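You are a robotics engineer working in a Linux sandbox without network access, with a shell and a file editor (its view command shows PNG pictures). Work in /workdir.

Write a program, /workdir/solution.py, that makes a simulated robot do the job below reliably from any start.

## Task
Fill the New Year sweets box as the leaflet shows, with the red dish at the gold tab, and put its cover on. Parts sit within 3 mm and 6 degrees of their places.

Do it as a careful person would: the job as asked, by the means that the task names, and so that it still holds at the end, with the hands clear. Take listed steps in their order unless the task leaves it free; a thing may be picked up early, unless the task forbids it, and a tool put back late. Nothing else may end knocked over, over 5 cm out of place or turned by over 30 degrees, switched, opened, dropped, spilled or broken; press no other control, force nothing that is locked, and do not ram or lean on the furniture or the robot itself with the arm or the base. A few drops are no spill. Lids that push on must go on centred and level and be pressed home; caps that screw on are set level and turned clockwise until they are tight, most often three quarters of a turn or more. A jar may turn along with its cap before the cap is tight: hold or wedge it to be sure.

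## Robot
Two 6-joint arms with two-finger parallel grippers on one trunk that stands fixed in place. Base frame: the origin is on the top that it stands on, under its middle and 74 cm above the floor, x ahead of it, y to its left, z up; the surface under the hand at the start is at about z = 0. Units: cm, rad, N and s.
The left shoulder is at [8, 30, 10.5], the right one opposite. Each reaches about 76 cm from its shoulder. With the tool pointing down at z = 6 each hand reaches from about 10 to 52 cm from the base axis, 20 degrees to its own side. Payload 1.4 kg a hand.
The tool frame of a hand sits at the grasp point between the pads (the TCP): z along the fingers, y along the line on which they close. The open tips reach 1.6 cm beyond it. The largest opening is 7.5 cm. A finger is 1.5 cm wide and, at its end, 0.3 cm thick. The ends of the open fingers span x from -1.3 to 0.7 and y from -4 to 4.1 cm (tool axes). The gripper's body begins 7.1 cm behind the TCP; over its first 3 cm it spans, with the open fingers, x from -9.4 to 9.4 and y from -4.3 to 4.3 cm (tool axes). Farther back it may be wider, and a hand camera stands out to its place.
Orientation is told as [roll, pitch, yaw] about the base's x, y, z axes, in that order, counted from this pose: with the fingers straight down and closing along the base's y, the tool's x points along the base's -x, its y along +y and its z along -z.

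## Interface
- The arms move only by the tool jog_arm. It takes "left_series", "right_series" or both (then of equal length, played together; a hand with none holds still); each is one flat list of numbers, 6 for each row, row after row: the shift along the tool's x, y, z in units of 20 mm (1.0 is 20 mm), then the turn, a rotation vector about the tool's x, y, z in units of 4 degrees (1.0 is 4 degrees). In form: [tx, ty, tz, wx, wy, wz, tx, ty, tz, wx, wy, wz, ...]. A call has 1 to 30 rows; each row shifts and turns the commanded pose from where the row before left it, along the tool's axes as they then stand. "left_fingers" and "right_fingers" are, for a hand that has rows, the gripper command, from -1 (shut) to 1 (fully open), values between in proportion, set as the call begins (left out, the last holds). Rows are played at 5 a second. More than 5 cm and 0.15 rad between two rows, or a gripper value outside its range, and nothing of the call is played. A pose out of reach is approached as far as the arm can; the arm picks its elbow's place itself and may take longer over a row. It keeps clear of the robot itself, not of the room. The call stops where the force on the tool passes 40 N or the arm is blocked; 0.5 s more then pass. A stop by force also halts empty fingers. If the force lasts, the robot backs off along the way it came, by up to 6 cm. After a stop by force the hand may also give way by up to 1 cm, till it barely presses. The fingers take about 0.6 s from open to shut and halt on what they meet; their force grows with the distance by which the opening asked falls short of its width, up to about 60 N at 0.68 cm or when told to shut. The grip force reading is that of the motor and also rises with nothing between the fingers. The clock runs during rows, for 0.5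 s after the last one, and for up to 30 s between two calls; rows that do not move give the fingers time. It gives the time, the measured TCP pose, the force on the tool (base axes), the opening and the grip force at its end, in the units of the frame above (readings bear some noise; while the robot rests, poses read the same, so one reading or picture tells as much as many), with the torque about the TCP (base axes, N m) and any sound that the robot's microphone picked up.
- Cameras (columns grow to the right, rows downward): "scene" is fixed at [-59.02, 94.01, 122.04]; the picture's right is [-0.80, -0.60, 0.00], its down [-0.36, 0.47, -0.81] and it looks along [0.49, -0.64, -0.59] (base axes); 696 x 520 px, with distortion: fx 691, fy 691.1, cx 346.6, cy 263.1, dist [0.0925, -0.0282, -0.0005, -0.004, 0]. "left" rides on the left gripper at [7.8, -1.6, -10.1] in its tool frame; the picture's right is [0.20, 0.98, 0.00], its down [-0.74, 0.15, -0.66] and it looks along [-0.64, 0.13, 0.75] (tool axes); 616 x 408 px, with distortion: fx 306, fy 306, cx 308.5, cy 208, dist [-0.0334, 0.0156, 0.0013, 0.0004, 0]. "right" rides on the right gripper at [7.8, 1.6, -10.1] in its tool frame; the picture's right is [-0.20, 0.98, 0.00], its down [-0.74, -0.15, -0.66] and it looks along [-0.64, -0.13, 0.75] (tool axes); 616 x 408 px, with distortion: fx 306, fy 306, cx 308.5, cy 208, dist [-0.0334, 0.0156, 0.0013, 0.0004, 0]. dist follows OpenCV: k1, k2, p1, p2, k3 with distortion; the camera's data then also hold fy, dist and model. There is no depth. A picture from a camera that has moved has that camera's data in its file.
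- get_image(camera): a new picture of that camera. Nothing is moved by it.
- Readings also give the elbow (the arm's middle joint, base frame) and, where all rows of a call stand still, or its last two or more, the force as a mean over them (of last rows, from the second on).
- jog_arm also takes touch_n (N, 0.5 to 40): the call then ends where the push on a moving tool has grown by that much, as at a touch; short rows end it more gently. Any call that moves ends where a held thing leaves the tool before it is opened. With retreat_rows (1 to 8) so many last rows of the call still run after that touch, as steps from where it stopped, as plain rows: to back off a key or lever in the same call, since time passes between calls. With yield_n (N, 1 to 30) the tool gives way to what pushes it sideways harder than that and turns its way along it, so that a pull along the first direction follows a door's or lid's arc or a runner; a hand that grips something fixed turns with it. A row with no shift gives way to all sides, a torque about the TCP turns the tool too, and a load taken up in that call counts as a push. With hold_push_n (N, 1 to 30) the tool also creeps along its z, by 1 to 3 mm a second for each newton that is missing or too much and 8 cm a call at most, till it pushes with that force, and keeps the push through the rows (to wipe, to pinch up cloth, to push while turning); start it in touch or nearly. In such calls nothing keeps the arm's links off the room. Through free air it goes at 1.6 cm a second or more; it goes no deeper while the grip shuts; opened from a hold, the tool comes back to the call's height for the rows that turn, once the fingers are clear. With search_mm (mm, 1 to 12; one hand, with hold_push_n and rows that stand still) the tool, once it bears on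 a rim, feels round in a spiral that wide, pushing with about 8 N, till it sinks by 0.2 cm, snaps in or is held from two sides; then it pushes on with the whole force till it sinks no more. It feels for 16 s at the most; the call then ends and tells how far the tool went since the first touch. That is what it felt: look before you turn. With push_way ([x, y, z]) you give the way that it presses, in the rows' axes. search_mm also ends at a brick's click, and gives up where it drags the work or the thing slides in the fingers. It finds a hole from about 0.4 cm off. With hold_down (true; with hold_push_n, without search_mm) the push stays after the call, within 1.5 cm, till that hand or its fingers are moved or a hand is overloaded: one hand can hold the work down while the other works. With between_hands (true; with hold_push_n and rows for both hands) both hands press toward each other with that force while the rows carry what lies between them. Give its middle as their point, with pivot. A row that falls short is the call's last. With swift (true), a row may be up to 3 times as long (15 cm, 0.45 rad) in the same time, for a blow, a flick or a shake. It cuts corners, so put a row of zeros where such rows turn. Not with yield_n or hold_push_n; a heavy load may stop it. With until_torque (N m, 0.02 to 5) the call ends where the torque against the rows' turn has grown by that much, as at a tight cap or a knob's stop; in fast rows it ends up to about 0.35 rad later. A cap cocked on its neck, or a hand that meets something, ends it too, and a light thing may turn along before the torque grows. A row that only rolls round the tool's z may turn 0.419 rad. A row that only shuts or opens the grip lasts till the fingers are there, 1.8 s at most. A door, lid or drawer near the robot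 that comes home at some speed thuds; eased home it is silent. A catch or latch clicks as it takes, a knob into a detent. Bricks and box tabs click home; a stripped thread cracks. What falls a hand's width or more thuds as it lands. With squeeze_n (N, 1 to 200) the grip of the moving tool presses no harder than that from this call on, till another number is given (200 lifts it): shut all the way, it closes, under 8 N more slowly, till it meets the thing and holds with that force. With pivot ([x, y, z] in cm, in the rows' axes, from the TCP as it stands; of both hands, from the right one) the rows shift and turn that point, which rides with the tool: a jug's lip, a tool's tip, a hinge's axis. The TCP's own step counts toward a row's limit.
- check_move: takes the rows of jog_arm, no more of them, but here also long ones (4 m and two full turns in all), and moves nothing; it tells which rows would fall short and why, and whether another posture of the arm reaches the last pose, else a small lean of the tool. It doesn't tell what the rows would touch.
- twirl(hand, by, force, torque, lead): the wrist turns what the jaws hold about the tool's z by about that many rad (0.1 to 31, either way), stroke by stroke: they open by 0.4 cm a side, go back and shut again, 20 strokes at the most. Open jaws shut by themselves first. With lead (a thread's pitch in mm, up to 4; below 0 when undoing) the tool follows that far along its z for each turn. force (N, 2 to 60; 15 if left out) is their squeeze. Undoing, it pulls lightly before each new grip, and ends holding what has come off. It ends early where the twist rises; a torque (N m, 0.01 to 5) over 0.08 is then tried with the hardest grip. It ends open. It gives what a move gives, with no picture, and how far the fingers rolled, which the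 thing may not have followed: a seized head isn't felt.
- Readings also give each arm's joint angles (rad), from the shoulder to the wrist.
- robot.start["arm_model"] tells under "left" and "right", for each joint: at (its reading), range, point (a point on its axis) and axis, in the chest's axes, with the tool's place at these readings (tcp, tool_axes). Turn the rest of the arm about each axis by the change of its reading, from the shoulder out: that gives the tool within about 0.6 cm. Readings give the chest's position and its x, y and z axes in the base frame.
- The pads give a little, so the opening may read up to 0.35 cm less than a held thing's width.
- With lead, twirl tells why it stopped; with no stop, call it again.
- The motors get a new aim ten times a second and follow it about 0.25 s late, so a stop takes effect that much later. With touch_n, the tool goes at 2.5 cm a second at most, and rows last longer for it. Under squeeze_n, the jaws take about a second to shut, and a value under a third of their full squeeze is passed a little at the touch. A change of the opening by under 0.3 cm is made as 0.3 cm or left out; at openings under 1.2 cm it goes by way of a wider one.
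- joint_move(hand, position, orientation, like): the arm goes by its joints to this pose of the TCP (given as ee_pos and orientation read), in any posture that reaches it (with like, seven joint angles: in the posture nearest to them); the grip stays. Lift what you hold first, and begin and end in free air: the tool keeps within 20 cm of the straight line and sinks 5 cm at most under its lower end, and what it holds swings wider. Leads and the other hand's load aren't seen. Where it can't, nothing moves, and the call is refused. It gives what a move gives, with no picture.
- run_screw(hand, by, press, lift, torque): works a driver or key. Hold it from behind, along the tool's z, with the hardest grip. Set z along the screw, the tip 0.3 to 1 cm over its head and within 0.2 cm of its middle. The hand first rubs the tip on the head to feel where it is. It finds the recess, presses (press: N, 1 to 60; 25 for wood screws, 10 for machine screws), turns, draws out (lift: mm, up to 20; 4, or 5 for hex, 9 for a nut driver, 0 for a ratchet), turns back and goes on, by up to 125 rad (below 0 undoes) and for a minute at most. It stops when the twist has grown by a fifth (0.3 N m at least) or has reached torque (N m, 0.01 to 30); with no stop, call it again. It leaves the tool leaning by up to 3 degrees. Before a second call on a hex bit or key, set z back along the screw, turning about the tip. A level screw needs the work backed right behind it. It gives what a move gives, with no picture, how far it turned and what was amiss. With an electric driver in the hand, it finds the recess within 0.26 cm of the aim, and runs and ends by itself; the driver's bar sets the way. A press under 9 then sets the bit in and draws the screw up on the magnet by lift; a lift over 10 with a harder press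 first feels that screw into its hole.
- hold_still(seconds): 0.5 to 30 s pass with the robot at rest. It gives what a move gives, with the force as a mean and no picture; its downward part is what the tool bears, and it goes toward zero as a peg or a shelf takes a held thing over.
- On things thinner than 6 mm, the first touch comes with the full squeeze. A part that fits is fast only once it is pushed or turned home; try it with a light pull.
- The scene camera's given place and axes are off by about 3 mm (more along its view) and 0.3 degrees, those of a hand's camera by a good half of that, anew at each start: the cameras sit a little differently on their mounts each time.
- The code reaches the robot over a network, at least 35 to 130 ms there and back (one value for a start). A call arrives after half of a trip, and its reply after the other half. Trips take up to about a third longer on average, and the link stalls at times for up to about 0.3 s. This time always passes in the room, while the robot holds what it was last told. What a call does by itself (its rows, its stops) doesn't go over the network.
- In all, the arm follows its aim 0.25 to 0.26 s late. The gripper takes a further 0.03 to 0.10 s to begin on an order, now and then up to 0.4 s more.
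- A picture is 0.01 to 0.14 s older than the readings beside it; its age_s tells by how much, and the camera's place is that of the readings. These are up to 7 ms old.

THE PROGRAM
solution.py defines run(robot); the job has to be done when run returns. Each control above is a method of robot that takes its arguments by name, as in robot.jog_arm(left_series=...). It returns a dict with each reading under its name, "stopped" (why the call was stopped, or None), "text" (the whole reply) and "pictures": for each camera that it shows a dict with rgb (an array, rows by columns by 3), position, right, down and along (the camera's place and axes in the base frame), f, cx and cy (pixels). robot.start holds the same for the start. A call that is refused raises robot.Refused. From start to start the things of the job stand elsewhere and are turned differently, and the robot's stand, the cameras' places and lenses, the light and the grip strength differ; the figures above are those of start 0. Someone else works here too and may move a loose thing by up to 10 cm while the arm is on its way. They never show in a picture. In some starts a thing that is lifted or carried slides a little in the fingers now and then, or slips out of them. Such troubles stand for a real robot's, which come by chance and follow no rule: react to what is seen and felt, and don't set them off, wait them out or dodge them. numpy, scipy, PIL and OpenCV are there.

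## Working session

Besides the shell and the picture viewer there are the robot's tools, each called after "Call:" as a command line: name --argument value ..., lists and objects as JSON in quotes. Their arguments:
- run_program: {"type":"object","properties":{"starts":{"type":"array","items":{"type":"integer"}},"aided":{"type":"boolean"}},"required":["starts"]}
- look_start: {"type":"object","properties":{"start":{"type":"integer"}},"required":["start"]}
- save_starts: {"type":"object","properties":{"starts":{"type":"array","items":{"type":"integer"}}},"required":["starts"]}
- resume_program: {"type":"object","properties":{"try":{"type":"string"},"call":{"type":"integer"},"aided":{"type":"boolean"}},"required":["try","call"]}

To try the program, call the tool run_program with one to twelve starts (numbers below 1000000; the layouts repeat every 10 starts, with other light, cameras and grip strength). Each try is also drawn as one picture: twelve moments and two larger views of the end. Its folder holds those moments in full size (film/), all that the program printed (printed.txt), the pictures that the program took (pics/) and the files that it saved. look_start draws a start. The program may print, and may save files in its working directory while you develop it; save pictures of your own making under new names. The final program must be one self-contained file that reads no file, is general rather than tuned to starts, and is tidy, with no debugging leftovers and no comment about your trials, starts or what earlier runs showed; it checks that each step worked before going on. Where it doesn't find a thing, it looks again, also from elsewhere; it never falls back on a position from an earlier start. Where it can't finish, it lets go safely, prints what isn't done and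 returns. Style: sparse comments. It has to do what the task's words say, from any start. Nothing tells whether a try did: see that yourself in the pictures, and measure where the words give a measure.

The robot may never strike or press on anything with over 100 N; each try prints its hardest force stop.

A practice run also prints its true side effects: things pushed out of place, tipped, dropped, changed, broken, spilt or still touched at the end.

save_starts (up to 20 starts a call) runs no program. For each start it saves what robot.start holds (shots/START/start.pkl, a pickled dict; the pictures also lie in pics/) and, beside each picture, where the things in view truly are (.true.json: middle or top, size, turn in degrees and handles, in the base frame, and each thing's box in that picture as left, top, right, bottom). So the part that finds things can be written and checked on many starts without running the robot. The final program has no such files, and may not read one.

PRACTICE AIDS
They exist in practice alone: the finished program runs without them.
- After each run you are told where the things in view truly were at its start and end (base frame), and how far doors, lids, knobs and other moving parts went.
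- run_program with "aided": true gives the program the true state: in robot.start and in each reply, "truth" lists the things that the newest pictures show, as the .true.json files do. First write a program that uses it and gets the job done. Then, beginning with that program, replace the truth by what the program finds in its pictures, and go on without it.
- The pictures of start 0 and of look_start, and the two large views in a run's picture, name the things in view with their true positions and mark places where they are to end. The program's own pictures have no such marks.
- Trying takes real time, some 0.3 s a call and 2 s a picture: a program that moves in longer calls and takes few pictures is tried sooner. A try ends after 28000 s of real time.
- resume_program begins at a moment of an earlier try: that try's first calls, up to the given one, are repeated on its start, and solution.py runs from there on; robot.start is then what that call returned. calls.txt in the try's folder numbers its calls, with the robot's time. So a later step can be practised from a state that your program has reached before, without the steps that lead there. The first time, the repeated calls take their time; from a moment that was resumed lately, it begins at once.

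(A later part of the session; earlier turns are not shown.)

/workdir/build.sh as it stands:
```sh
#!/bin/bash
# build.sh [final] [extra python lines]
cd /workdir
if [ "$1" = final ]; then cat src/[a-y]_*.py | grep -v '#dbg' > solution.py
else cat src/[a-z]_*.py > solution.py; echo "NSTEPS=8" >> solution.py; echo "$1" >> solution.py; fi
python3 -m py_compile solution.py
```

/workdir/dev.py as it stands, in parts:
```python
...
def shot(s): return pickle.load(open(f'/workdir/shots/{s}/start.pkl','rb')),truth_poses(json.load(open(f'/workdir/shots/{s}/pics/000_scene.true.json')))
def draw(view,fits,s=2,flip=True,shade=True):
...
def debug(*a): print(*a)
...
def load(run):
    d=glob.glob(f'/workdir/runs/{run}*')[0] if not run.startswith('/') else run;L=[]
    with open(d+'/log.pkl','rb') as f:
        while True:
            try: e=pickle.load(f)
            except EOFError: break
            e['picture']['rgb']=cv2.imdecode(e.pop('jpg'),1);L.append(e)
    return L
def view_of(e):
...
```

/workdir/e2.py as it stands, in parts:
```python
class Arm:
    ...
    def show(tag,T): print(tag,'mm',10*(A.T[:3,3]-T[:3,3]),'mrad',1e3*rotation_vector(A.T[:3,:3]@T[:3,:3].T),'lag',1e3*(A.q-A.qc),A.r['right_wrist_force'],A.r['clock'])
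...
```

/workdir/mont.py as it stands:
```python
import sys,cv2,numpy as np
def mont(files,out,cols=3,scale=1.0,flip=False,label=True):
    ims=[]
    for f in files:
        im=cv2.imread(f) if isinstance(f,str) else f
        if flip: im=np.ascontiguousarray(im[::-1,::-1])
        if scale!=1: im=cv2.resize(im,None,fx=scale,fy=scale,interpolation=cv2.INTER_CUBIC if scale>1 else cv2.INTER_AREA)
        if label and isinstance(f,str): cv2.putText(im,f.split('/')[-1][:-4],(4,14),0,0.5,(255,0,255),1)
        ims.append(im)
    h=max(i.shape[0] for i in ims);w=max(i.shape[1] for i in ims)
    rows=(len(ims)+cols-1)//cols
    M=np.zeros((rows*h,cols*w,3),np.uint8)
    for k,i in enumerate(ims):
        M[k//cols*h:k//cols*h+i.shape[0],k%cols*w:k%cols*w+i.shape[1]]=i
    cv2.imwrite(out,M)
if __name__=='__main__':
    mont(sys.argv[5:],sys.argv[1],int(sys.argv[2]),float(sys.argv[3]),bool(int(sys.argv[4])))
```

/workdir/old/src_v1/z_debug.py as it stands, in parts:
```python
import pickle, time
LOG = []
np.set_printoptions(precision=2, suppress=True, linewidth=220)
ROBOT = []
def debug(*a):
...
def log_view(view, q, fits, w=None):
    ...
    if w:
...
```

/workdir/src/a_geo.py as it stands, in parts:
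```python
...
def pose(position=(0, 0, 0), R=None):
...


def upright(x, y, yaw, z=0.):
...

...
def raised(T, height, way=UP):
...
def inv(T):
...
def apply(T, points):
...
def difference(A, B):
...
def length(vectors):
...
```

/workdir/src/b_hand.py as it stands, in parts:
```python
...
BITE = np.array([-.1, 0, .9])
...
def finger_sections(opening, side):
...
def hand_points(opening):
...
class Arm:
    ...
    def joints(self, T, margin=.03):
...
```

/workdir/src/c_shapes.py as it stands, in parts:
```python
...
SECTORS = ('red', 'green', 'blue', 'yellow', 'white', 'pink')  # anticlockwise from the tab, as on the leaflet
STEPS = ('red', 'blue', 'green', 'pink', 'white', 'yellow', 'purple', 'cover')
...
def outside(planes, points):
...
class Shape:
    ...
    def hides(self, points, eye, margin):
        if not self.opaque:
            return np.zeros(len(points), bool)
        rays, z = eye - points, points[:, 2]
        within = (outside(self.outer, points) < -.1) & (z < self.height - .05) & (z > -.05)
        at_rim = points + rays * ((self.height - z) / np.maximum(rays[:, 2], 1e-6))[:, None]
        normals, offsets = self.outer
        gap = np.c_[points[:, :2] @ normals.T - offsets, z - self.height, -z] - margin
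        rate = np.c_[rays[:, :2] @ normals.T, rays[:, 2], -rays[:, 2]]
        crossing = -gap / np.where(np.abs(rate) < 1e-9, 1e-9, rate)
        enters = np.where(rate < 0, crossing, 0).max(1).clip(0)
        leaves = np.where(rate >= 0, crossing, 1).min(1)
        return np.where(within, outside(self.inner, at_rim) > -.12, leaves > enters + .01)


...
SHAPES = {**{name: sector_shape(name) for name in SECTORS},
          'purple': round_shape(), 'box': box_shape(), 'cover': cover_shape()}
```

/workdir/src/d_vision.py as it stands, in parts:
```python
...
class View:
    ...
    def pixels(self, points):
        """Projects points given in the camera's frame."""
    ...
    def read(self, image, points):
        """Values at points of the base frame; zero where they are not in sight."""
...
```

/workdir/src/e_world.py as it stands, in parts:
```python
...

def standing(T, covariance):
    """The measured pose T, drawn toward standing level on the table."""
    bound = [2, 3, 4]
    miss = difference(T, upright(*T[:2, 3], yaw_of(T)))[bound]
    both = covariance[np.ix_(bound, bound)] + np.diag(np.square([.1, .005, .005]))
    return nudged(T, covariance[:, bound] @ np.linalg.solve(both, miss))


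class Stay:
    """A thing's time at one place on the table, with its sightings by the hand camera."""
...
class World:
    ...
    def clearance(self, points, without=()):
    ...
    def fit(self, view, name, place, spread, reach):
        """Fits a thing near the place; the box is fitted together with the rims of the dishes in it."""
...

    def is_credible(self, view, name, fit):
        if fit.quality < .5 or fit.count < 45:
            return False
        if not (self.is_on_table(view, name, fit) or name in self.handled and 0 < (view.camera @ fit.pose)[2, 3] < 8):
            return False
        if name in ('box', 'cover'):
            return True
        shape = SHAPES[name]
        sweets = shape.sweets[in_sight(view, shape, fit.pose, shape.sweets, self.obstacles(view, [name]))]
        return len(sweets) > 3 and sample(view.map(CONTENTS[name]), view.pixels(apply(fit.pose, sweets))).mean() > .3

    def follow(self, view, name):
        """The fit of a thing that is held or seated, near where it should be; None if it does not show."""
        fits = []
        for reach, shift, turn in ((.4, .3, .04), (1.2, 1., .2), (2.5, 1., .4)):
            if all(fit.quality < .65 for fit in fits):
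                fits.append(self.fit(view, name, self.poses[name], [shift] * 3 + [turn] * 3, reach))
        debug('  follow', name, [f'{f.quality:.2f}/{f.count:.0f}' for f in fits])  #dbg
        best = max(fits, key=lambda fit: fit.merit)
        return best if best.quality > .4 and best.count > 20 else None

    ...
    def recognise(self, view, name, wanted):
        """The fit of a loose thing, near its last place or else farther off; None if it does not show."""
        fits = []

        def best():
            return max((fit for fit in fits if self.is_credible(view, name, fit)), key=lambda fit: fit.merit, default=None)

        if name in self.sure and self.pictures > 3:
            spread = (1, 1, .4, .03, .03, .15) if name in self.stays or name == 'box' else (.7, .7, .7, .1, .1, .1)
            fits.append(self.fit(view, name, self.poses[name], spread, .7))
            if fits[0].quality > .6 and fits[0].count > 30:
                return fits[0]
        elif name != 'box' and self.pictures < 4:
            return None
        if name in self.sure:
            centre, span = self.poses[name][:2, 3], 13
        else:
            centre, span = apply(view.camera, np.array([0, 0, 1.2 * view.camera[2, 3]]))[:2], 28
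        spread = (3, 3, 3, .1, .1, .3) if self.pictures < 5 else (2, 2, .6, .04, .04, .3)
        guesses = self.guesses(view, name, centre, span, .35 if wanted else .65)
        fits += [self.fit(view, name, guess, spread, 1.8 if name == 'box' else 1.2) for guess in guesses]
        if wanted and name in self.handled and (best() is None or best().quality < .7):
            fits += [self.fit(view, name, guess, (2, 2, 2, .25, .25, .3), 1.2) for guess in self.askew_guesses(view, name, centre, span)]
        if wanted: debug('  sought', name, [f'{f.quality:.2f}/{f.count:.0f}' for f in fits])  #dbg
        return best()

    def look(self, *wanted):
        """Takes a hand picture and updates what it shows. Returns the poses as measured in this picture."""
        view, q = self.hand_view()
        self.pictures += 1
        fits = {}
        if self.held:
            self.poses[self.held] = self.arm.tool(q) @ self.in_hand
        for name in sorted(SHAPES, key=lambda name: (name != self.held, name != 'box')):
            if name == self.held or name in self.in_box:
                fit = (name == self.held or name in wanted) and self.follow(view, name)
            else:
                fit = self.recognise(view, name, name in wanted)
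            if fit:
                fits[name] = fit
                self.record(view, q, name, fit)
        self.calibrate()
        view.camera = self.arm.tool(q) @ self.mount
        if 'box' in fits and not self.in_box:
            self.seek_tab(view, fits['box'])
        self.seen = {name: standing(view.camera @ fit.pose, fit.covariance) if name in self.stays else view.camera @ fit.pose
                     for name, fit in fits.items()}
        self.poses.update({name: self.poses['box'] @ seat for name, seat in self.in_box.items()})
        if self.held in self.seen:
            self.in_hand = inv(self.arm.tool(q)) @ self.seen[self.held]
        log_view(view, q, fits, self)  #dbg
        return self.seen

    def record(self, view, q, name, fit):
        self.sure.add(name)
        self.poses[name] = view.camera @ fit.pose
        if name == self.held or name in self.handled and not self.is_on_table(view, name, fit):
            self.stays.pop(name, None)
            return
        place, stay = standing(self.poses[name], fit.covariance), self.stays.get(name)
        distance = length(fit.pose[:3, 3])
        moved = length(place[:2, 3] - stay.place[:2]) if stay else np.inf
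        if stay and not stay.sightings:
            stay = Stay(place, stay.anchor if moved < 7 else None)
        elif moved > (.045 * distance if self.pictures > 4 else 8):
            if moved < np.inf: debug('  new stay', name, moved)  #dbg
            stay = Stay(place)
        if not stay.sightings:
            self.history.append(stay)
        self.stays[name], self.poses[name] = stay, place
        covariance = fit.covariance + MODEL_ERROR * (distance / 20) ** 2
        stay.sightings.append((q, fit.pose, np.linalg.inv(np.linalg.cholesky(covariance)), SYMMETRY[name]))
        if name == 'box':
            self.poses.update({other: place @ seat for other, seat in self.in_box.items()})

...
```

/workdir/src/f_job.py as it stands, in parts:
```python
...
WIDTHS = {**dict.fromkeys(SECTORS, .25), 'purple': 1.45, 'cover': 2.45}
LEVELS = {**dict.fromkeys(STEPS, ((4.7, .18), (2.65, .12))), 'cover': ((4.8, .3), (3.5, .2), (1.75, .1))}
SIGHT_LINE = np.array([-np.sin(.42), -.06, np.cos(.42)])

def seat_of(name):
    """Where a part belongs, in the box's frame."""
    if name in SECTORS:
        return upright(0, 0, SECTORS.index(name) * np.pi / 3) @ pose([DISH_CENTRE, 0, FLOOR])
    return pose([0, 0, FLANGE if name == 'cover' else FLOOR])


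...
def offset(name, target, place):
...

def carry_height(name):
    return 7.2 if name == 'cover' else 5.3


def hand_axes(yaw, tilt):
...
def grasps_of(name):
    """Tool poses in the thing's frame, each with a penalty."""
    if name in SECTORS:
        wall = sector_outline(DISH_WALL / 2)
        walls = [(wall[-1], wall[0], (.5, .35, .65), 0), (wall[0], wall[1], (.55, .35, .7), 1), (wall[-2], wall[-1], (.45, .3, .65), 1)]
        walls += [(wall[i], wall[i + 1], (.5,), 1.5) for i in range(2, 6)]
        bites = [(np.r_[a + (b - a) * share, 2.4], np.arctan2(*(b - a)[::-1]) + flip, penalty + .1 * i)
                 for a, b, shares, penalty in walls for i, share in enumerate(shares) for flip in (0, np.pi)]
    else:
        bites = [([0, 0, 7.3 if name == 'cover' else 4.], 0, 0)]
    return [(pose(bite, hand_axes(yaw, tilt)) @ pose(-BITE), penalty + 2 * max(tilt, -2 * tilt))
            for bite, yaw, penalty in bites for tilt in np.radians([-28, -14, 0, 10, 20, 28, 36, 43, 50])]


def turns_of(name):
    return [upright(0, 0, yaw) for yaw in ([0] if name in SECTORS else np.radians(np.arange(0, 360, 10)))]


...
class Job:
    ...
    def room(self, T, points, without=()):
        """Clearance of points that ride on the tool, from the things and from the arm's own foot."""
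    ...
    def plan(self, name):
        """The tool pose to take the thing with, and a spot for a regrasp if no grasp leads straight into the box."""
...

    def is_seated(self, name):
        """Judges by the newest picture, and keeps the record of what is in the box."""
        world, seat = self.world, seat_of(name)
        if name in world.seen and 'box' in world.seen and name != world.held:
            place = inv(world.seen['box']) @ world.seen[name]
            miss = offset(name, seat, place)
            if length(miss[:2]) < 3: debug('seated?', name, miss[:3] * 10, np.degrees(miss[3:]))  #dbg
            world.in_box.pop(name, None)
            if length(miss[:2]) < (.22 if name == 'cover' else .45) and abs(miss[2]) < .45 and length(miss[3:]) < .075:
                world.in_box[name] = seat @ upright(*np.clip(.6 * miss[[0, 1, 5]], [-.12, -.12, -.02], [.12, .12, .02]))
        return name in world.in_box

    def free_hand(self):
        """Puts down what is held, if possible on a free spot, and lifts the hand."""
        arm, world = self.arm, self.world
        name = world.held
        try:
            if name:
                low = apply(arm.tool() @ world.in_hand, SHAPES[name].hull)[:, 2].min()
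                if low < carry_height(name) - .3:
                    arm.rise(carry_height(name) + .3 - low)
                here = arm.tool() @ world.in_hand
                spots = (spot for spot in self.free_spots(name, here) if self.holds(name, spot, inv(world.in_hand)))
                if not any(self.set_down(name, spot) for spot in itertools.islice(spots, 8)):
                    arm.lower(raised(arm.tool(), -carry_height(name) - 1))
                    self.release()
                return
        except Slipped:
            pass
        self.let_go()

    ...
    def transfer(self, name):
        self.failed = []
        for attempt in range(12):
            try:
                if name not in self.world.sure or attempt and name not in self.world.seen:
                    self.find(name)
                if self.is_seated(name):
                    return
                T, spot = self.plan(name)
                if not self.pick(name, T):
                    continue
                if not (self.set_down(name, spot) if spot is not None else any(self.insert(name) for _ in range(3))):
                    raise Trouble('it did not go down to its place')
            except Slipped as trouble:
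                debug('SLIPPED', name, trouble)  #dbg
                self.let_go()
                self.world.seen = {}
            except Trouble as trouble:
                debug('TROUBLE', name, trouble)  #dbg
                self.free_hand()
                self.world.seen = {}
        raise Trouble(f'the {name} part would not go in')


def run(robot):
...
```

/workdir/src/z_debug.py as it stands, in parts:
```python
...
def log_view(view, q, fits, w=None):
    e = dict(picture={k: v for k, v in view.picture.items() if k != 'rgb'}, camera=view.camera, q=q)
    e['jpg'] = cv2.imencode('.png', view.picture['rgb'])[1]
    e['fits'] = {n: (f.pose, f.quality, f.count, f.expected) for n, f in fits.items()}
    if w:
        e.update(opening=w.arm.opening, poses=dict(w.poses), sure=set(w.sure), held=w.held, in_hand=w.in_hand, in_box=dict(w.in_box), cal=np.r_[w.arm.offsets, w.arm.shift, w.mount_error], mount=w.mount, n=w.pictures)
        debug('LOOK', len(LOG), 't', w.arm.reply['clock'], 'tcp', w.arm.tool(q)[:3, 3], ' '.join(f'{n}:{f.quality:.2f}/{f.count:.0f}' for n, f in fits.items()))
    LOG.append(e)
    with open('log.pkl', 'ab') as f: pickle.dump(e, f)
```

View /tmp/a.png

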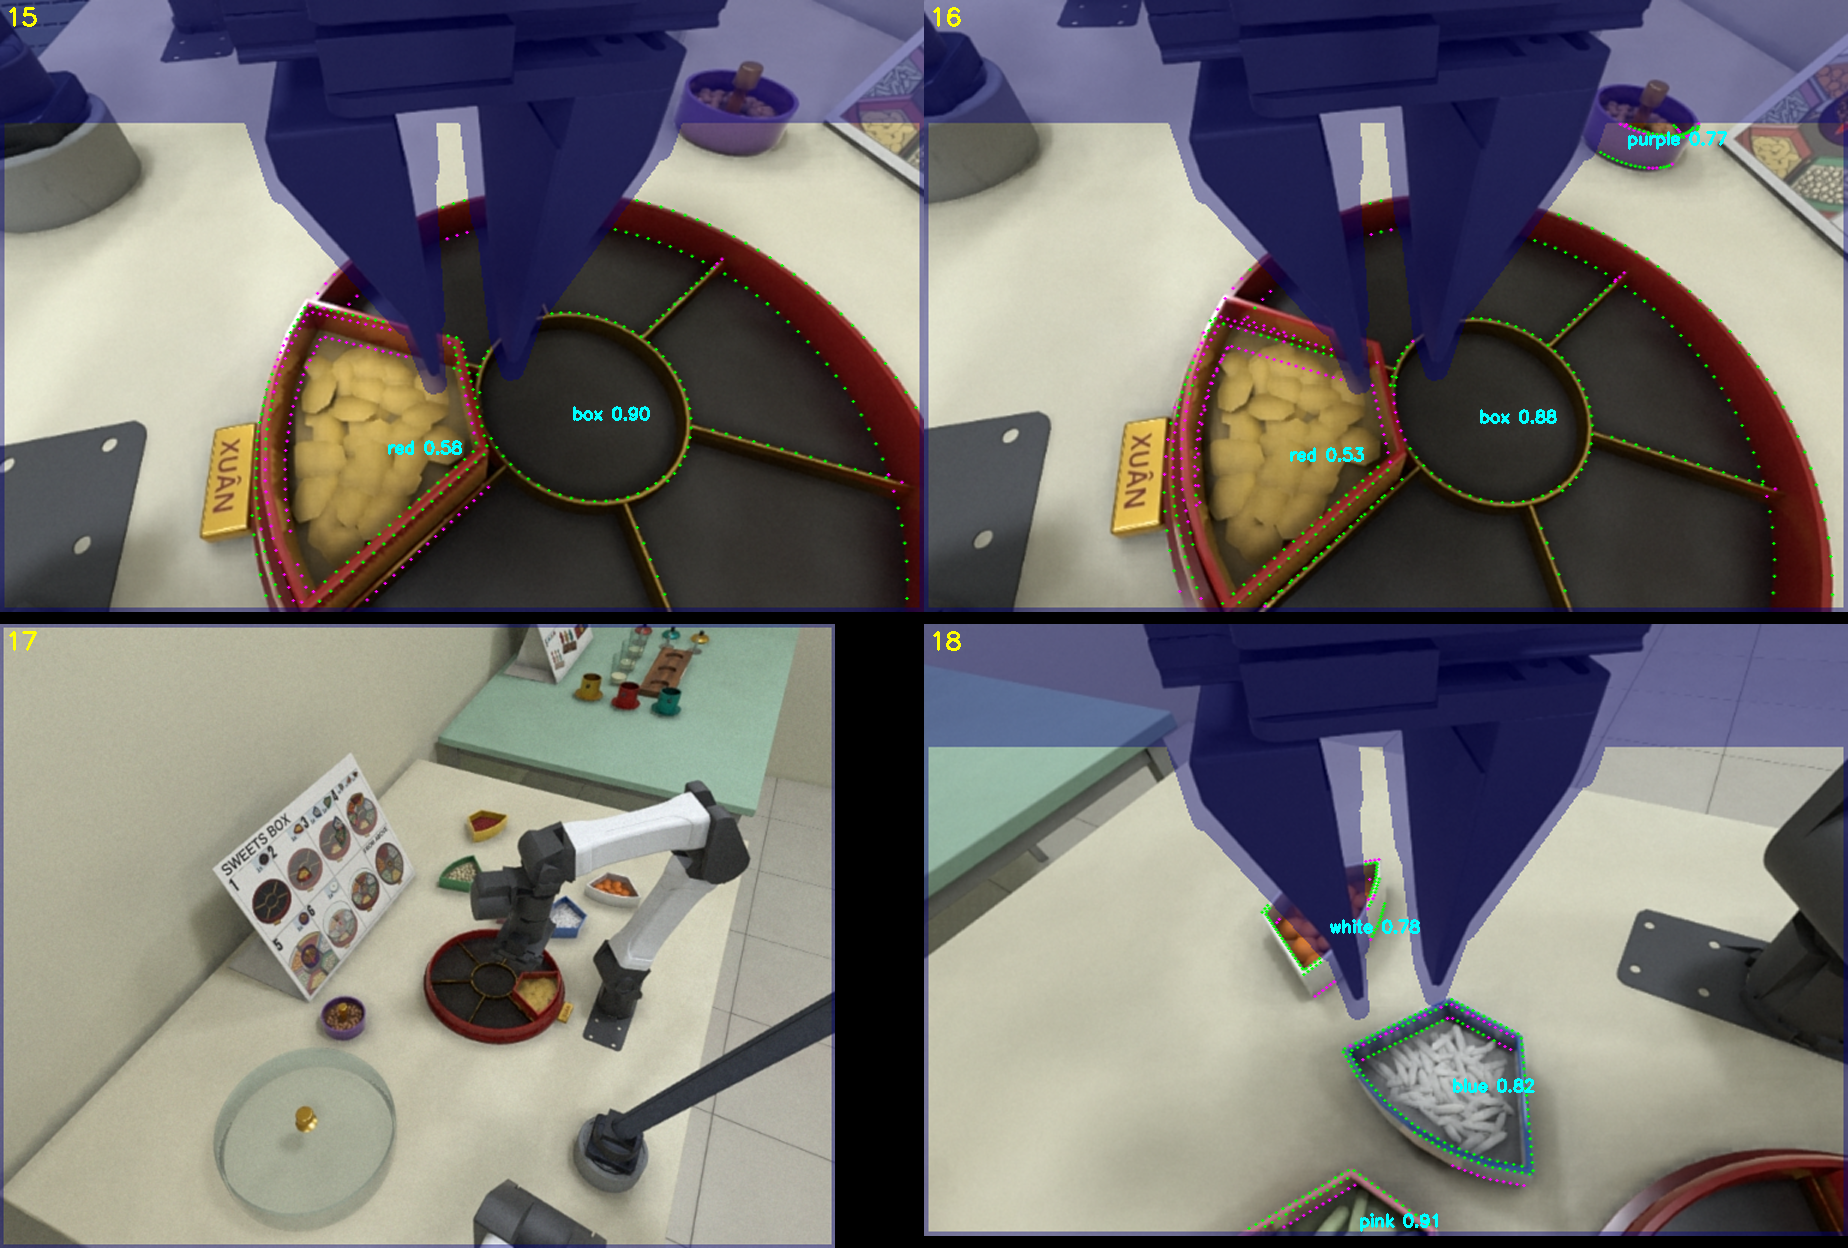

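```bash
cd /workdir && cat >> dev.py <<'E'
class FakeRobot:
    def __init__(s,start): s.start=start
    def check_move(s,**k): return 'every row is in reach'
def job_of(run,e):
    st=int(run.split('start')[1]);R=FakeRobot(shot(st%20 if st<20 else st%10)[0]);j=Job(R);w=j.world
    j.arm.offsets,j.arm.shift=e['cal'][:6],e['cal'][6:9];j.arm.q=j.arm.aim=e['q'];j.arm.opening=e['opening']
    w.given_mount=e['mount'];w.poses=dict(e['poses']);w.sure=set(e['sure']);w.held=e['held'];w.in_hand=e['in_hand'];w.in_box=dict(e['in_box']);w.pictures=e['n']
    w.stays={n:Stay(T) for n,T in w.poses.items() if abs(T[2,3])<.3 and n!=w.held};w.history=list(w.stays.values())
    w.handled=set(w.poses)-set(w.stays);w.leaflet=e.get('leaflet',upright(56,-27,0))
    return j
E
sed -i 's/mount=w.mount, n=w.pictures/mount=w.mount, leaflet=w.leaflet, n=w.pictures/' src/z_debug.py
cat > t4.py <<'E'
from dev import *
for run,ids in(('011_start1',(15,16)),('009_start1',(17,)),('009_start0',(25,))):
  L=load(run)
  for i in ids:
    e=L[i];j=job_of(run,e);w=j.world;v=view_of(e);box=v.camera@e['fits']['box'][0];w.poses['box']=box
    for d in([0,0],[.1,0],[-.1,.1]):
      out=[]
      for reach in(.1,.25,.4,.7):
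        f=w.fit(v,'red',box@seat_of('red')@pose([*d,0]),(.3,.3,.3,.04,.04,.04),reach)
        m=difference(box@seat_of('red'),v.camera@f.pose);out.append(f'{f.quality:.2f} {m[:3]*10} {np.degrees(m[3:5])}')
      print(run,i,' | '.join(out))
L=load('011_start3');j=job_of('011_start3',L[12])
for name in('red','yellow'):
  place=j.world.poses[name]
  import collections;C=collections.Counter()
  for g,p in grasps_of(name):
    T=place@g;a=j.arm.joints(T,.05);b=j.arm.joints(raised(T,6.2));pts=hand_points(2.3)
    C[(round(np.degrees(np.arcsin(g[2,0]))),a is not None,b is not None,j.room(T,pts,[name])>.25,SHAPES[name].clearance(apply(g,pts),False)>.05)]+=1
  print(name,sorted((k,v) for k,v in C.items() if k[1]))
E
python3 t4.py
```

```text
011_start1 15 0.56 [-0.31  0.54 -0.4 ] [1.69 1.  ] | 0.57 [0.7  1.26 0.97] [ 2.57 -1.13] | 0.56 [0.68 1.26 0.99] [ 2.57 -1.09] | 0.56 [0.69 1.27 1.01] [ 2.59 -1.11]
011_start1 15 0.56 [0.78 1.29 1.07] [ 2.63 -1.3 ] | 0.57 [0.7  1.26 0.97] [ 2.58 -1.13] | 0.57 [0.74 1.25 0.96] [ 2.57 -1.19] | 0.57 [0.72 1.26 0.98] [ 2.58 -1.17]
011_start1 15 0.41 [-0.73  0.93 -0.46] [-0.22  1.03] | 0.44 [-0.59  0.57 -0.96] [-0.66  1.07] | 0.55 [0.67 1.29 0.98] [ 2.6  -1.08] | 0.55 [0.68 1.28 1.01] [ 2.6 -1.1]
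011_start1 16 0.68 [ 0.23 -0.13  1.09] [ 0.01 -0.2 ] | 0.67 [ 0.25 -0.13  1.09] [ 0.03 -0.25] | 0.67 [ 0.25 -0.12  1.09] [ 0.02 -0.23] | 0.67 [ 0.24 -0.13  1.09] [ 0.02 -0.22]
011_start1 16 0.67 [ 0.26 -0.13  1.08] [ 0.03 -0.28] | 0.66 [ 0.26 -0.12  1.1 ] [ 0.04 -0.26] | 0.66 [ 0.26 -0.12  1.09] [ 0.04 -0.26] | 0.67 [ 0.25 -0.12  1.09] [ 0.02 -0.25]
011_start1 16 0.45 [-1.34  0.42  0.58] [0.46 1.37] | 0.61 [-1.69  0.54 -0.25] [0.95 3.33] | 0.67 [ 0.23 -0.11  1.11] [ 0.03 -0.2 ] | 0.67 [ 0.22 -0.11  1.1 ] [ 0.01 -0.18]
009_start1 17 0.57 [-0.25  1.31 -0.56] [1.35 2.26] | 0.59 [ 0.03  1.77 -0.01] [1.68 1.8 ] | 0.59 [0.01 1.92 0.18] [1.74 1.89] | 0.53 [0.89 1.79 0.31] [1.84 0.24]
009_start1 17 0.59 [1.08 0.56 0.86] [-0.01 -0.08] | 0.60 [1.08 0.56 0.86] [-0.02 -0.08] | 0.56 [1.27 1.73 0.36] [ 1.79 -0.43] | 0.57 [1.23 1.75 0.38] [ 1.8  -0.35]
009_start1 17 0.29 [-0.56  2.06  1.63] [1.09 0.01] | 0.57 [-0.15  1.37 -0.54] [1.44 2.06] | 0.54 [0.68 1.85 0.32] [1.83 0.63] | 0.54 [0.9  1.8  0.33] [1.85 0.21]
009_start0 25 0.58 [0.73 0.49 0.87] [0.1  0.83] | 0.57 [0.76 0.52 0.9 ] [0.11 0.81] | 0.57 [0.76 0.52 0.89] [0.12 0.81] | 0.57 [0.73 0.53 0.92] [0.12 0.85]
009_start0 25 0.56 [0.76 0.53 0.89] [0.13 0.8 ] | 0.57 [0.77 0.52 0.89] [0.13 0.77] | 0.57 [0.76 0.53 0.91] [0.13 0.78] | 0.57 [0.76 0.52 0.91] [0.12 0.8 ]
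009_start0 25 0.23 [-0.93  2.16  1.78] [0.34 0.85] | 0.24 [-0.72  2.16  1.67] [0.19 1.07] | 0.57 [0.75 0.55 0.91] [0.15 0.82] | 0.56 [0.75 0.55 0.91] [0.16 0.82]
red [((-50, True, True, np.False_, np.False_), 2), ((-50, True, True, np.True_, np.False_), 8), ((-43, True, True, np.True_, np.False_), 10), ((-36, True, True, np.True_, np.False_), 10), ((-28, True, True, np.True_, np.False_), 10), ((-20, True, False, np.True_, np.False_), 2), ((-20, True, True, np.True_, np.False_), 8), ((-10, True, False, np.True_, np.False_), 3), ((-10, True, True, np.True_, np.False_), 4), ((0, True, False, np.True_, np.True_), 1)]
yellow [((-50, True, True, np.False_, np.False_), 3), ((-50, True, True, np.True_, np.False_), 4), ((-43, True, False, np.True_, np.False_), 4), ((-43, True, True, np.False_, np.False_), 2), ((-43, True, True, np.True_, np.False_), 1), ((-36, True, False, np.True_, np.False_), 2), ((-36, True, True, np.True_, np.False_), 1)]
```

```bash
cd /workdir && python3 - <<'E'
s=open('src/c_shapes.py').read()
s=s.replace("""        return np.where(within, outside(self.inner, at_rim) > -.12, leaves > enters + .01)""","""        buried = (z < self.fill - .3) & (margin > 0)
        return np.where(within, buried | (outside(self.inner, at_rim) > -.12), leaves > enters + .01)""")
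open('src/c_shapes.py','w').write(s)
E
cat > t5.py <<'E'
from dev import *
ims=[]
for run,i in(('011_start1',15),('009_start0',25)):
    L=load(run)
    e=L[i];j=job_of(run,e);w=j.world;v=view_of(e);box=v.camera@e['fits']['box'][0];w.poses['box']=box
    for sp in((.2,.2,.02,.002,.002,.03),(.3,.3,.3,.04,.04,.04)):
        f=w.fit(v,'red',box@seat_of('red'),sp,.25);m=difference(box@seat_of('red'),v.camera@f.pose);print(f'{f.quality:.2f} {m[:3]*10} {np.degrees(m[3:5])}')
    f=w.fit(v,'red',box@seat_of('red'),(.2,.2,.02,.002,.002,.03),.25)
    im=draw(v,[f],s=4,flip=False,shade=False);c=v.pixels(f.pose[:3,3])*4;c=np.clip(c,[450,520],[616*4-450,408*4-520]).astype(int)
    ims.append(im[c[1]-520:c[1]+520,c[0]-450:c[0]+450][::-1,::-1])
cv2.imwrite('/tmp/a.png',np.hstack(ims))
E
python3 t5.py
```

```text
0.63 [ 0.5  -0.59  0.16] [-0.01 -0.01]
0.62 [0.68 1.27 1.01] [ 2.59 -1.1 ]
0.67 [1.21 0.15 0.15] [-0.01  0.  ]
0.63 [0.76 0.52 0.9 ] [0.13 0.8 ]
```

View /tmp/a.png

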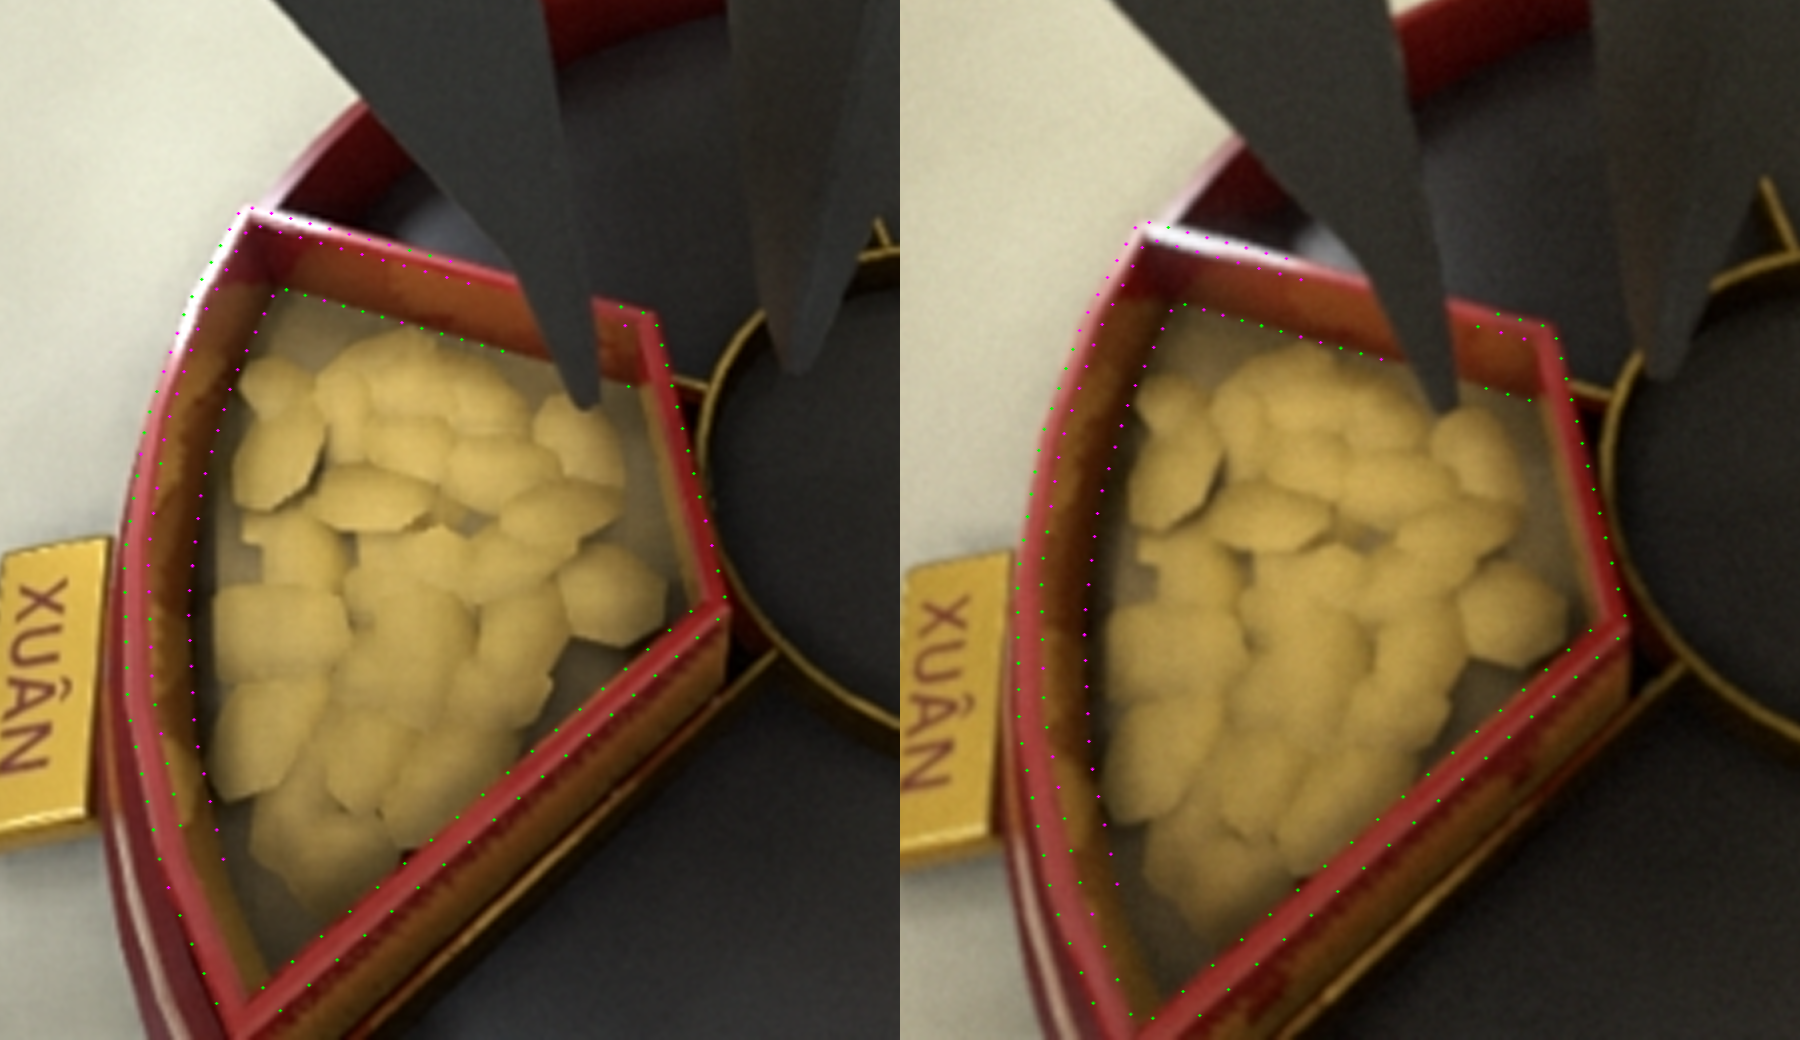

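```bash
cd /workdir && cat > edit.py <<'E'
def sub(path, *pairs):
    path='/workdir/src/'+path
    s=open(path).read()
    for a,b in pairs:
        if isinstance(a,tuple):
            assert s.count(a[0])==1,(path,a[0],s.count(a[0]))
            i=s.index(a[0]);j=s.index(a[1],i) if a[1] else len(s)
            s=s[:i]+b+s[j:]
        else:
            assert s.count(a)==1,(path,a,s.count(a))
            s=s.replace(a,b)
    open(path,'w').write(s)
E
python3 - <<'E'
from edit import sub
s=open('/workdir/src/f_job.py').read()
moved=s[s.index('def seat_of'):s.index('def carry_height')]
sub('f_job.py',(moved,''),
(('''        bites = [(np.r_[a + (b - a) * share, 2.4]''','def turns_of'),'''        bites = [(a + (b - a) * share, np.arctan2(*(b - a)[::-1]) + flip, penalty + .1 * i)
                 for a, b, shares, penalty in walls for i, share in enumerate(shares) for flip in (0, np.pi)]
    else:
        bites = [((0, 0), 0, 0)]
    grasps = []
    for (bite, yaw, penalty), tilt in itertools.product(bites, np.radians([-28, -14, 0, 10, 20, 28, 36, 43, 50])):
        grasp = pose([*bite, 0], hand_axes(yaw, tilt)) @ pose(-BITE)
        lowest = apply(grasp, finger_sections(0, 1))[..., 2].min()
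        grasps.append((raised(grasp, TIP_HEIGHTS[name] - lowest), penalty + 2 * max(tilt, -2 * tilt)))
    return grasps


'''),
("LEVELS =","TIP_HEIGHTS = {**dict.fromkeys(SECTORS, 1.65), 'purple': 2.8, 'cover': 6.3}\nLEVELS ="),
(('    def is_seated(','    def free_hand'),''),
("if self.is_seated(name):","if name in self.world.in_box:"),
("if name not in self.world.sure or attempt and name not in self.world.seen:","if name not in self.world.sure or attempt and name not in self.world.seen:"))
sub('e_world.py',('def standing(',moved+'def standing('),
('''    def is_credible(self, view, name, fit):
        if fit.quality < .5 or fit.count < 45:
''','''    def is_credible(self, view, name, fit, quality=.5, count=45):
        if fit.quality < quality or fit.count < count:
'''),
('''"""The fit of a thing that is held or seated, near where it should be; None if it does not show."""''','''"""The fit of the held thing; None if it does not show."""'''),
('''"""The fit of a loose thing, near''','''"""The fit of a thing, near'''),
('''            if fits[0].quality > .6 and fits[0].count > 30:
                return fits[0]
''','''            seat = self.poses['box'] @ seat_of(name)
            if name in self.handled and length((self.poses[name] - seat)[:2, 3]) < 6:
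                seated = self.fit(view, name, seat, (.4, .4, .03, .003, .003, .03), .5 if name == 'cover' else .3)
                debug('  as seated', name, f'{seated.quality:.2f}/{seated.count:.0f}', f'{fits[0].quality:.2f}/{fits[0].count:.0f}')  #dbg
                if seated.merit > .75 * fits[0].merit and self.is_credible(view, name, seated, .45, 30):
                    return seated
            if fits[0].quality > .6 and fits[0].count > 30:
                return fits[0]
'''),
('''            if name == self.held or name in self.in_box:
                fit = (name == self.held or name in wanted) and self.follow(view, name)
            else:
                fit = self.recognise(view, name, name in wanted)
''','''            if name == self.held:
                fit = self.follow(view, name)
            else:
                fit = (name in wanted or name not in self.in_box) and self.recognise(view, name, name in wanted)
'''),
('''        self.poses.update({name: self.poses['box'] @ seat for name, seat in self.in_box.items()})
        if self.held in self.seen:
''','''        for name in self.handled & set(self.seen) - {self.held}:
            self.judge_seat(name)
        self.poses.update({name: self.poses['box'] @ seat for name, seat in self.in_box.items()})
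        if self.held in self.seen:
'''),
('''    def record(self''','''    def judge_seat(self, name):
        miss = offset(name, self.seen.get('box', self.poses['box']) @ seat_of(name), self.seen[name])
        if length(miss[:2]) < 3: debug('seated?', name, miss[:3] * 10, np.degrees(miss[3:]))  #dbg
        self.in_box.pop(name, None)
        if length(miss[:2]) < (.22 if name == 'cover' else .45) and abs(miss[2]) < .4 and length(miss[3:]) < .07:
            self.in_box[name] = seat_of(name) @ upright(*np.clip(.6 * miss[[0, 1, 5]], [-.12, -.12, -.02], [.12, .12, .02]))

    def record(self'''))
E
cat > t6.py <<'E'
from dev import *
for run,i in(('011_start3',12),('011_start1',8)):
  L=load(run);j=job_of(run,L[i])
  for name in STEPS:
    t=time.time()
    try: T,spot=j.plan(name)
    except Trouble as e: print(name,e);continue
    g=inv(j.world.poses[name])@T
    print('   ->',name,g[:3,3],round(np.degrees(np.arccos(-g[2,2]))),None if spot is None else spot[:2,3],round(time.time()-t,1))
E
python3 t6.py
```

```text
plan red 49 direct 3.944978513777923
   -> red [ 0.69 -4.68  3.38] 10 None 0.1
plan blue 98 direct 1.840424301190652
   -> blue [-3.6  -0.1   3.25] 0 None 0.2
plan green 80 direct 2.0194023570019746
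   -> green [-3.6  -0.1   3.25] 0 None 0.1
plan pink 113 direct 1.8709723864835315
   -> pink [-3.6   0.1   3.25] 0 None 0.2
plan white 112 direct 3.0276427422984584
   -> white [-0.49 -4.    3.25] 0 None 0.2
plan yellow 7 direct inf
  staged 7.303056515529111
   -> yellow [1.   4.86 3.47] 36 [ 35.77 -40.9 ] 1.5
plan purple 7 direct 1.5868652309117182
   -> purple [0.4  0.07 4.61] 20 None 0.2
plan cover 3 direct 1.7616372900680592
   -> cover [-0.57 -0.21  8.12] 36 None 0.1
plan red 90 direct 2.2526738274102507
   -> red [-3.6   0.1   3.25] 0 None 0.2
plan blue 113 direct 2.7555593885917182
   -> blue [-0.49 -4.    3.25] 0 None 0.2
plan green 70 direct 1.9817199161035388
   -> green [-3.6  -0.1   3.25] 0 None 0.1
plan pink 109 direct 1.7968100703827785
   -> pink [-3.6   0.1   3.25] 0 None 0.2
plan white 132 direct 1.8088443494389437
   -> white [-3.6   0.1   3.25] 0 None 0.2
plan yellow 6 direct inf
  staged 7.271320848196211
   -> yellow [ 0.13 -4.35  3.47] 36 [ 42.77 -35.84] 1.7
plan purple 6 direct 1.8467623639849582
   -> purple [0.5  0.09 4.64] 28 None 0.2
plan cover 1 direct 3.3828035051212275
   -> cover [ 0.48 -0.58  8.02] 50 None 0.1
```

```bash
cd /workdir && sed -i 's/\[-28, -14, 0, 10, 20, 28, 36, 43, 50\]/[-28, -14, 0, 10, 20, 28, 36, 43, 50, 57]/' src/f_job.py && ./build.sh && cat > brief.sh <<'E'
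#!/bin/bash
grep "insert\|bottom\|seated?\|in hand\|TROUBLE\|SLIP\|plan\|staged\|allowed\|STOP\|ROUTE\|new stay\|gripped\|^pick" runs/$1*/debug.txt -h
E
chmod +x brief.sh
```

```text
(no output)
```

Call:
run_program --starts '[1,3]'

```text
start 1: the program ran to its end; ended at 430 s after 328 calls; force stops 0; side effects: none; picture: runs/012_start1/film.png
truly, at the start (base frame, cm): lacquer sweets box middle [26.9, -24.2, 1.5], turned -92.0 degrees; ginger dish middle [30.6, -61.7, 1.6], turned -86.0 degrees; lotus seed dish middle [45.1, -50.0, 1.6], turned -109.0 degrees; coconut dish middle [20.7, -46.0, 1.6], turned -95.0 degrees; melon seed dish middle [48.2, -69.8, 1.6], turned 66.0 degrees; kumquat dish middle [14.1, -59.9, 1.6], turned 5.0 degrees; winter melon dish middle [31.1, -45.8, 1.6], turned -91.0 degrees; peanut dish middle [48.8, -4.1, 2.5], turned -74.0 degrees; sweets box cover middle [42.0, 17.3, 4.2], turned -6.0 degrees
truly, at the end (base frame, cm): lacquer sweets box middle [26.9, -24.2, 1.5], turned -92.0 degrees; ginger dish middle [19.5, -24.1, 2.6], turned 88.0 degrees; lotus seed dish middle [23.5, -31.4, 2.6], turned 149.0 degrees; coconut dish middle [31.8, -31.6, 2.6], turned -151.0 degrees; melon seed dish middle [36.1, -24.6, 2.6], turned -91.0 degrees; kumquat dish middle [32.1, -17.4, 2.6], turned -31.0 degrees; winter melon dish middle [23.8, -17.1, 2.6], turned 29.0 degrees; peanut dish middle [27.8, -24.3, 3.5], turned -84.0 degrees; sweets box cover middle [28.0, -24.3, 5.2], turned -39.0 degrees; leaflet middle [65.9, -26.4, 13.3], turned -92.0 degrees

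start 3: the program ran to its end; ended at 429 s after 326 calls; force stops 0; side effects: none; picture: runs/012_start3/film.png
truly, at the start (base frame, cm): lacquer sweets box middle [29.1, -21.5, 1.5], turned -88.0 degrees; ginger dish middle [31.1, -72.0, 1.6], turned 84.0 degrees; lotus seed dish middle [45.9, -47.5, 1.6], turned -104.0 degrees; coconut dish middle [10.6, -46.8, 1.6], turned 34.0 degrees; melon seed dish middle [60.5, -60.1, 1.6], turned 11.0 degrees; kumquat dish middle [8.1, -65.8, 1.6], turned 144.0 degrees; winter melon dish middle [31.4, -52.1, 1.6], turned -83.0 degrees; peanut dish middle [49.9, -10.9, 2.5], turned -87.0 degrees; sweets box cover middle [36.0, 12.7, 4.2], turned 72.0 degrees; leaflet middle [65.7, -26.6, 13.3], turned -90.0 degrees
truly, at the end (base frame, cm): lacquer sweets box middle [29.1, -21.5, 1.5], turned -88.0 degrees; ginger dish middle [21.7, -21.9, 2.6], turned 92.0 degrees; lotus seed dish middle [26.2, -28.9, 2.6], turned 153.0 degrees; coconut dish middle [34.4, -28.5, 2.6], turned -148.0 degrees; melon seed dish middle [38.4, -21.2, 2.6], turned -88.0 degrees; kumquat dish middle [33.9, -14.1, 2.6], turned -28.0 degrees; winter melon dish middle [25.7, -14.5, 2.6], turned 33.0 degrees; peanut dish middle [30.0, -21.5, 3.5], turned -97.0 degrees; sweets box cover middle [30.2, -21.5, 5.2], turned 36.0 degrees; leaflet middle [65.7, -26.6, 13.3], turned -90.0 degrees; folded pink t-shirt middle [25.3, 90.7, 5.2], turned -90.0 degrees; folded white t-shirt middle [26.0, 90.7, 3.1], turned -89.0 degrees; folded blue t-shirt middle [24.7, 91.3, 1.0], turned -91.0 degrees
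```

```bash
cd /workdir; ./brief.sh 012_start1 | tail -42; echo; grep -A40 "plan cover" runs/012_start3/debug.txt | grep -v "arrive"
```

```text
pick white [-0.03 -0.12  0.27  0.    0.   -0.  ] grasp [-3.6   0.1   3.25] 0.0 lean 0.3
gripped 0.28 55.3 [-0.1, -0.2, 2.7] [-0.81 -0.69 -0.14]
in hand [-1.96  0.99  2.15] [ 0.5  -0.22  0.06] 0.28
insert 4.7 0 [ 1.02  1.39 36.32] [-0.24  0.09 -0.06] 0.28
insert 2.65 0 [-0.54 -0.87 16.71] [-0.39  0.13 -0.09] 0.28
bottom [-1.2  -0.38 -0.02] [0.13 0.01 0.15]
seated? white [-1.02 -0.55 -0.28] [0.03 0.04 0.08]
plan yellow 11 direct 7.83
  staged 6.64
pick yellow [ 0.26 -0.26  0.18  0.01  0.01 -0.02] grasp [ 0.13 -4.35  3.47] 36.0 lean 0.47
gripped 0.21 55.2 [-0.9, 0.5, 2.0] [ 0.51 -0.55  2.42]
in hand [ 1.4  -0.14 -0.41] [-0.33 -0.13 -0.72] 0.21
plan yellow 107 direct 2.37
pick yellow [-0.   -0.13 -0.    0.    0.   -0.  ] grasp [-3.6   0.1   3.25] 0.0 lean 0.13
gripped 0.25 54.8 [1.1, 0.2, 1.7] [-1.14  0.21 -1.55]
in hand [0.18 0.49 1.17] [ 0.61 -0.08  0.01] 0.25
insert 4.7 0 [-0.31  1.29 36.95] [-0.34  0.08  0.22] 0.25
insert 2.65 0 [ 0.49 -1.19 17.53] [-0.27 -0.29  0.04] 0.25
insert 2.65 1 [ 0.97 -0.33 16.86] [-0.18 -0.26  0.18] 0.25
bottom [-0.22 -0.3   0.36] [ 0.15 -0.33  0.1 ]
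seated? yellow [ 0.07 -0.4  -0.1 ] [0.05 0.04 0.12]
plan purple 8 direct 1.71
pick purple [ 0.13 -0.03 -0.06 -0.01 -0.    0.  ] grasp [0.2  0.35 4.61] 20.0 lean 0.51
gripped 1.52 54.9 [-0.1, 0.5, 0.2] [ 0.53 -1.28 -1.13]
in hand [-1.8   1.32  0.88] [ 0.01 -0.04  0.  ] 1.52
insert 4.7 0 [ 0.24  0.22 36.55] [ 0.15 -0.02 -0.  ] 1.52
insert 2.65 0 [-0.78  0.79 15.91] [ 0.01  0.15 -0.  ] 1.52
bottom [-0.41  0.32  0.53] [-0.04  0.1   0.  ]
seated? purple [-0.14  0.51  0.42] [0.02 0.08 0.  ]
plan cover 3 direct 3.16
pick cover [-0.03 -0.19  0.15  0.02  0.    0.  ] grasp [-0.34 -0.59  8.08] 43.0 lean 1.24
gripped 2.53 55.1 [0.0, 1.2, -0.1] [ 1.94 -0.6   1.15]
in hand [-0.46 -4.61  2.98] [ 0.61 -0.48  0.  ] 2.53
insert 4.8 0 [-0.8  -0.27 36.25] [ 0.22 -0.09  0.  ] 2.53
insert 3.5 0 [ 0.61  1.06 23.63] [ 0.28 -0.26  0.  ] 2.53
insert 1.75 0 [-2.52 -2.61  4.35] [-0.15  0.22  0.  ] 2.53
insert 1.75 1 [-2.6  -1.92  3.4 ] [-0.1   0.55 -0.  ] 2.53
insert 1.75 2 [-2.25 -1.86  4.43] [-0.25  0.22 -0.  ] 2.53
insert 1.75 3 [-2.01 -2.02  4.86] [-0.5  0.2 -0. ] 2.53
insert 1.75 4 [-1.89 -1.91  3.98] [-0.56  0.35 -0.  ] 2.53
bottom [-2.06 -1.91  1.7 ] [0.02 0.12 0.  ]
seated? cover [ 2.04  0.24 -0.33] [ 0.01 -0.22 -0.  ]

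plan cover 4 direct 1.91
LOOK 72 t 383.5 tcp [35.47 11.74 12.65] cover:0.73/92
pick cover [ 0.02 -0.1   0.08  0.02 -0.   -0.  ] grasp [-0.53 -0.3   8.12] 36.0 lean 1.11
  lower 1.03 [ 0.59 -1.1  -1.32] [1.4, 1.7, 0.3] 5.01
  lower 0.0 [0.59 0.04 2.82] [1.1, 1.4, 0.6] 5.01
gripped 2.52 58.1 [0.7, 1.0, 0.5] [ 1.09 -0.46  2.51]
  follow cover ['0.47/51', '0.45/49', '0.56/61']
LOOK 73 t 393.5 tcp [35.25 10.96 14.56] cover:0.56/61
in hand [-3.49 -2.16  3.61] [ 0.29 -0.64  0.  ] 2.52
  follow cover ['0.57/62', '0.59/64', '0.56/61']
LOOK 74 t 399.6 tcp [ 29.36 -22.27  14.6 ] cover:0.59/64 box:0.72/346
  follow cover ['0.66/71']
LOOK 75 t 404.0 tcp [ 29.98 -22.47  12.73] cover:0.66/71 box:0.71/366
insert 4.8 0 [ 0.64 -0.66 35.14] [ 0.28 -0.68  0.  ] 2.52
  lower 0.0 [-1.13 -1.54  2.67] [0.5, 1.0, -3.0] 2.52
  follow cover ['0.50/50', '0.48/48', '0.50/53']
LOOK 76 t 405.7 tcp [ 29.86 -22.54  11.83] cover:0.50/53 box:0.71/383
insert 3.5 0 [-1.6  -2.   26.38] [0.1  0.04 0.  ] 2.52
  follow cover ['0.54/42', '0.51/40', '0.56/44']
LOOK 77 t 410.2 tcp [ 29.97 -22.43  11.37] cover:0.56/44 box:0.73/392
insert 3.5 1 [-1.65 -1.48 22.17] [-0.15  0.47 -0.  ] 2.52
  follow cover ['0.53/55', '0.49/50', '0.49/49']
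LOOK 78 t 414.7 tcp [ 30.04 -22.28  11.62] cover:0.53/55 box:0.70/373
insert 3.5 2 [ 0.38  1.05 24.23] [ 0.31 -0.61 -0.  ] 2.52
  lower 0.9 [-1.58 -0.89 -1.05] [-0.8, 0.2, -2.2] 2.52
  lower 0.0 [-1.06 -0.53 -0.65] [-0.1, 0.9, -2.3] 2.52
  follow cover ['0.73/51']
LOOK 79 t 417.3 tcp [ 29.9  -22.39   9.7 ] cover:0.73/51 box:0.65/370
insert 1.75 0 [-0.8  -1.22  4.99] [ 0.08 -0.04 -0.  ] 2.52
```

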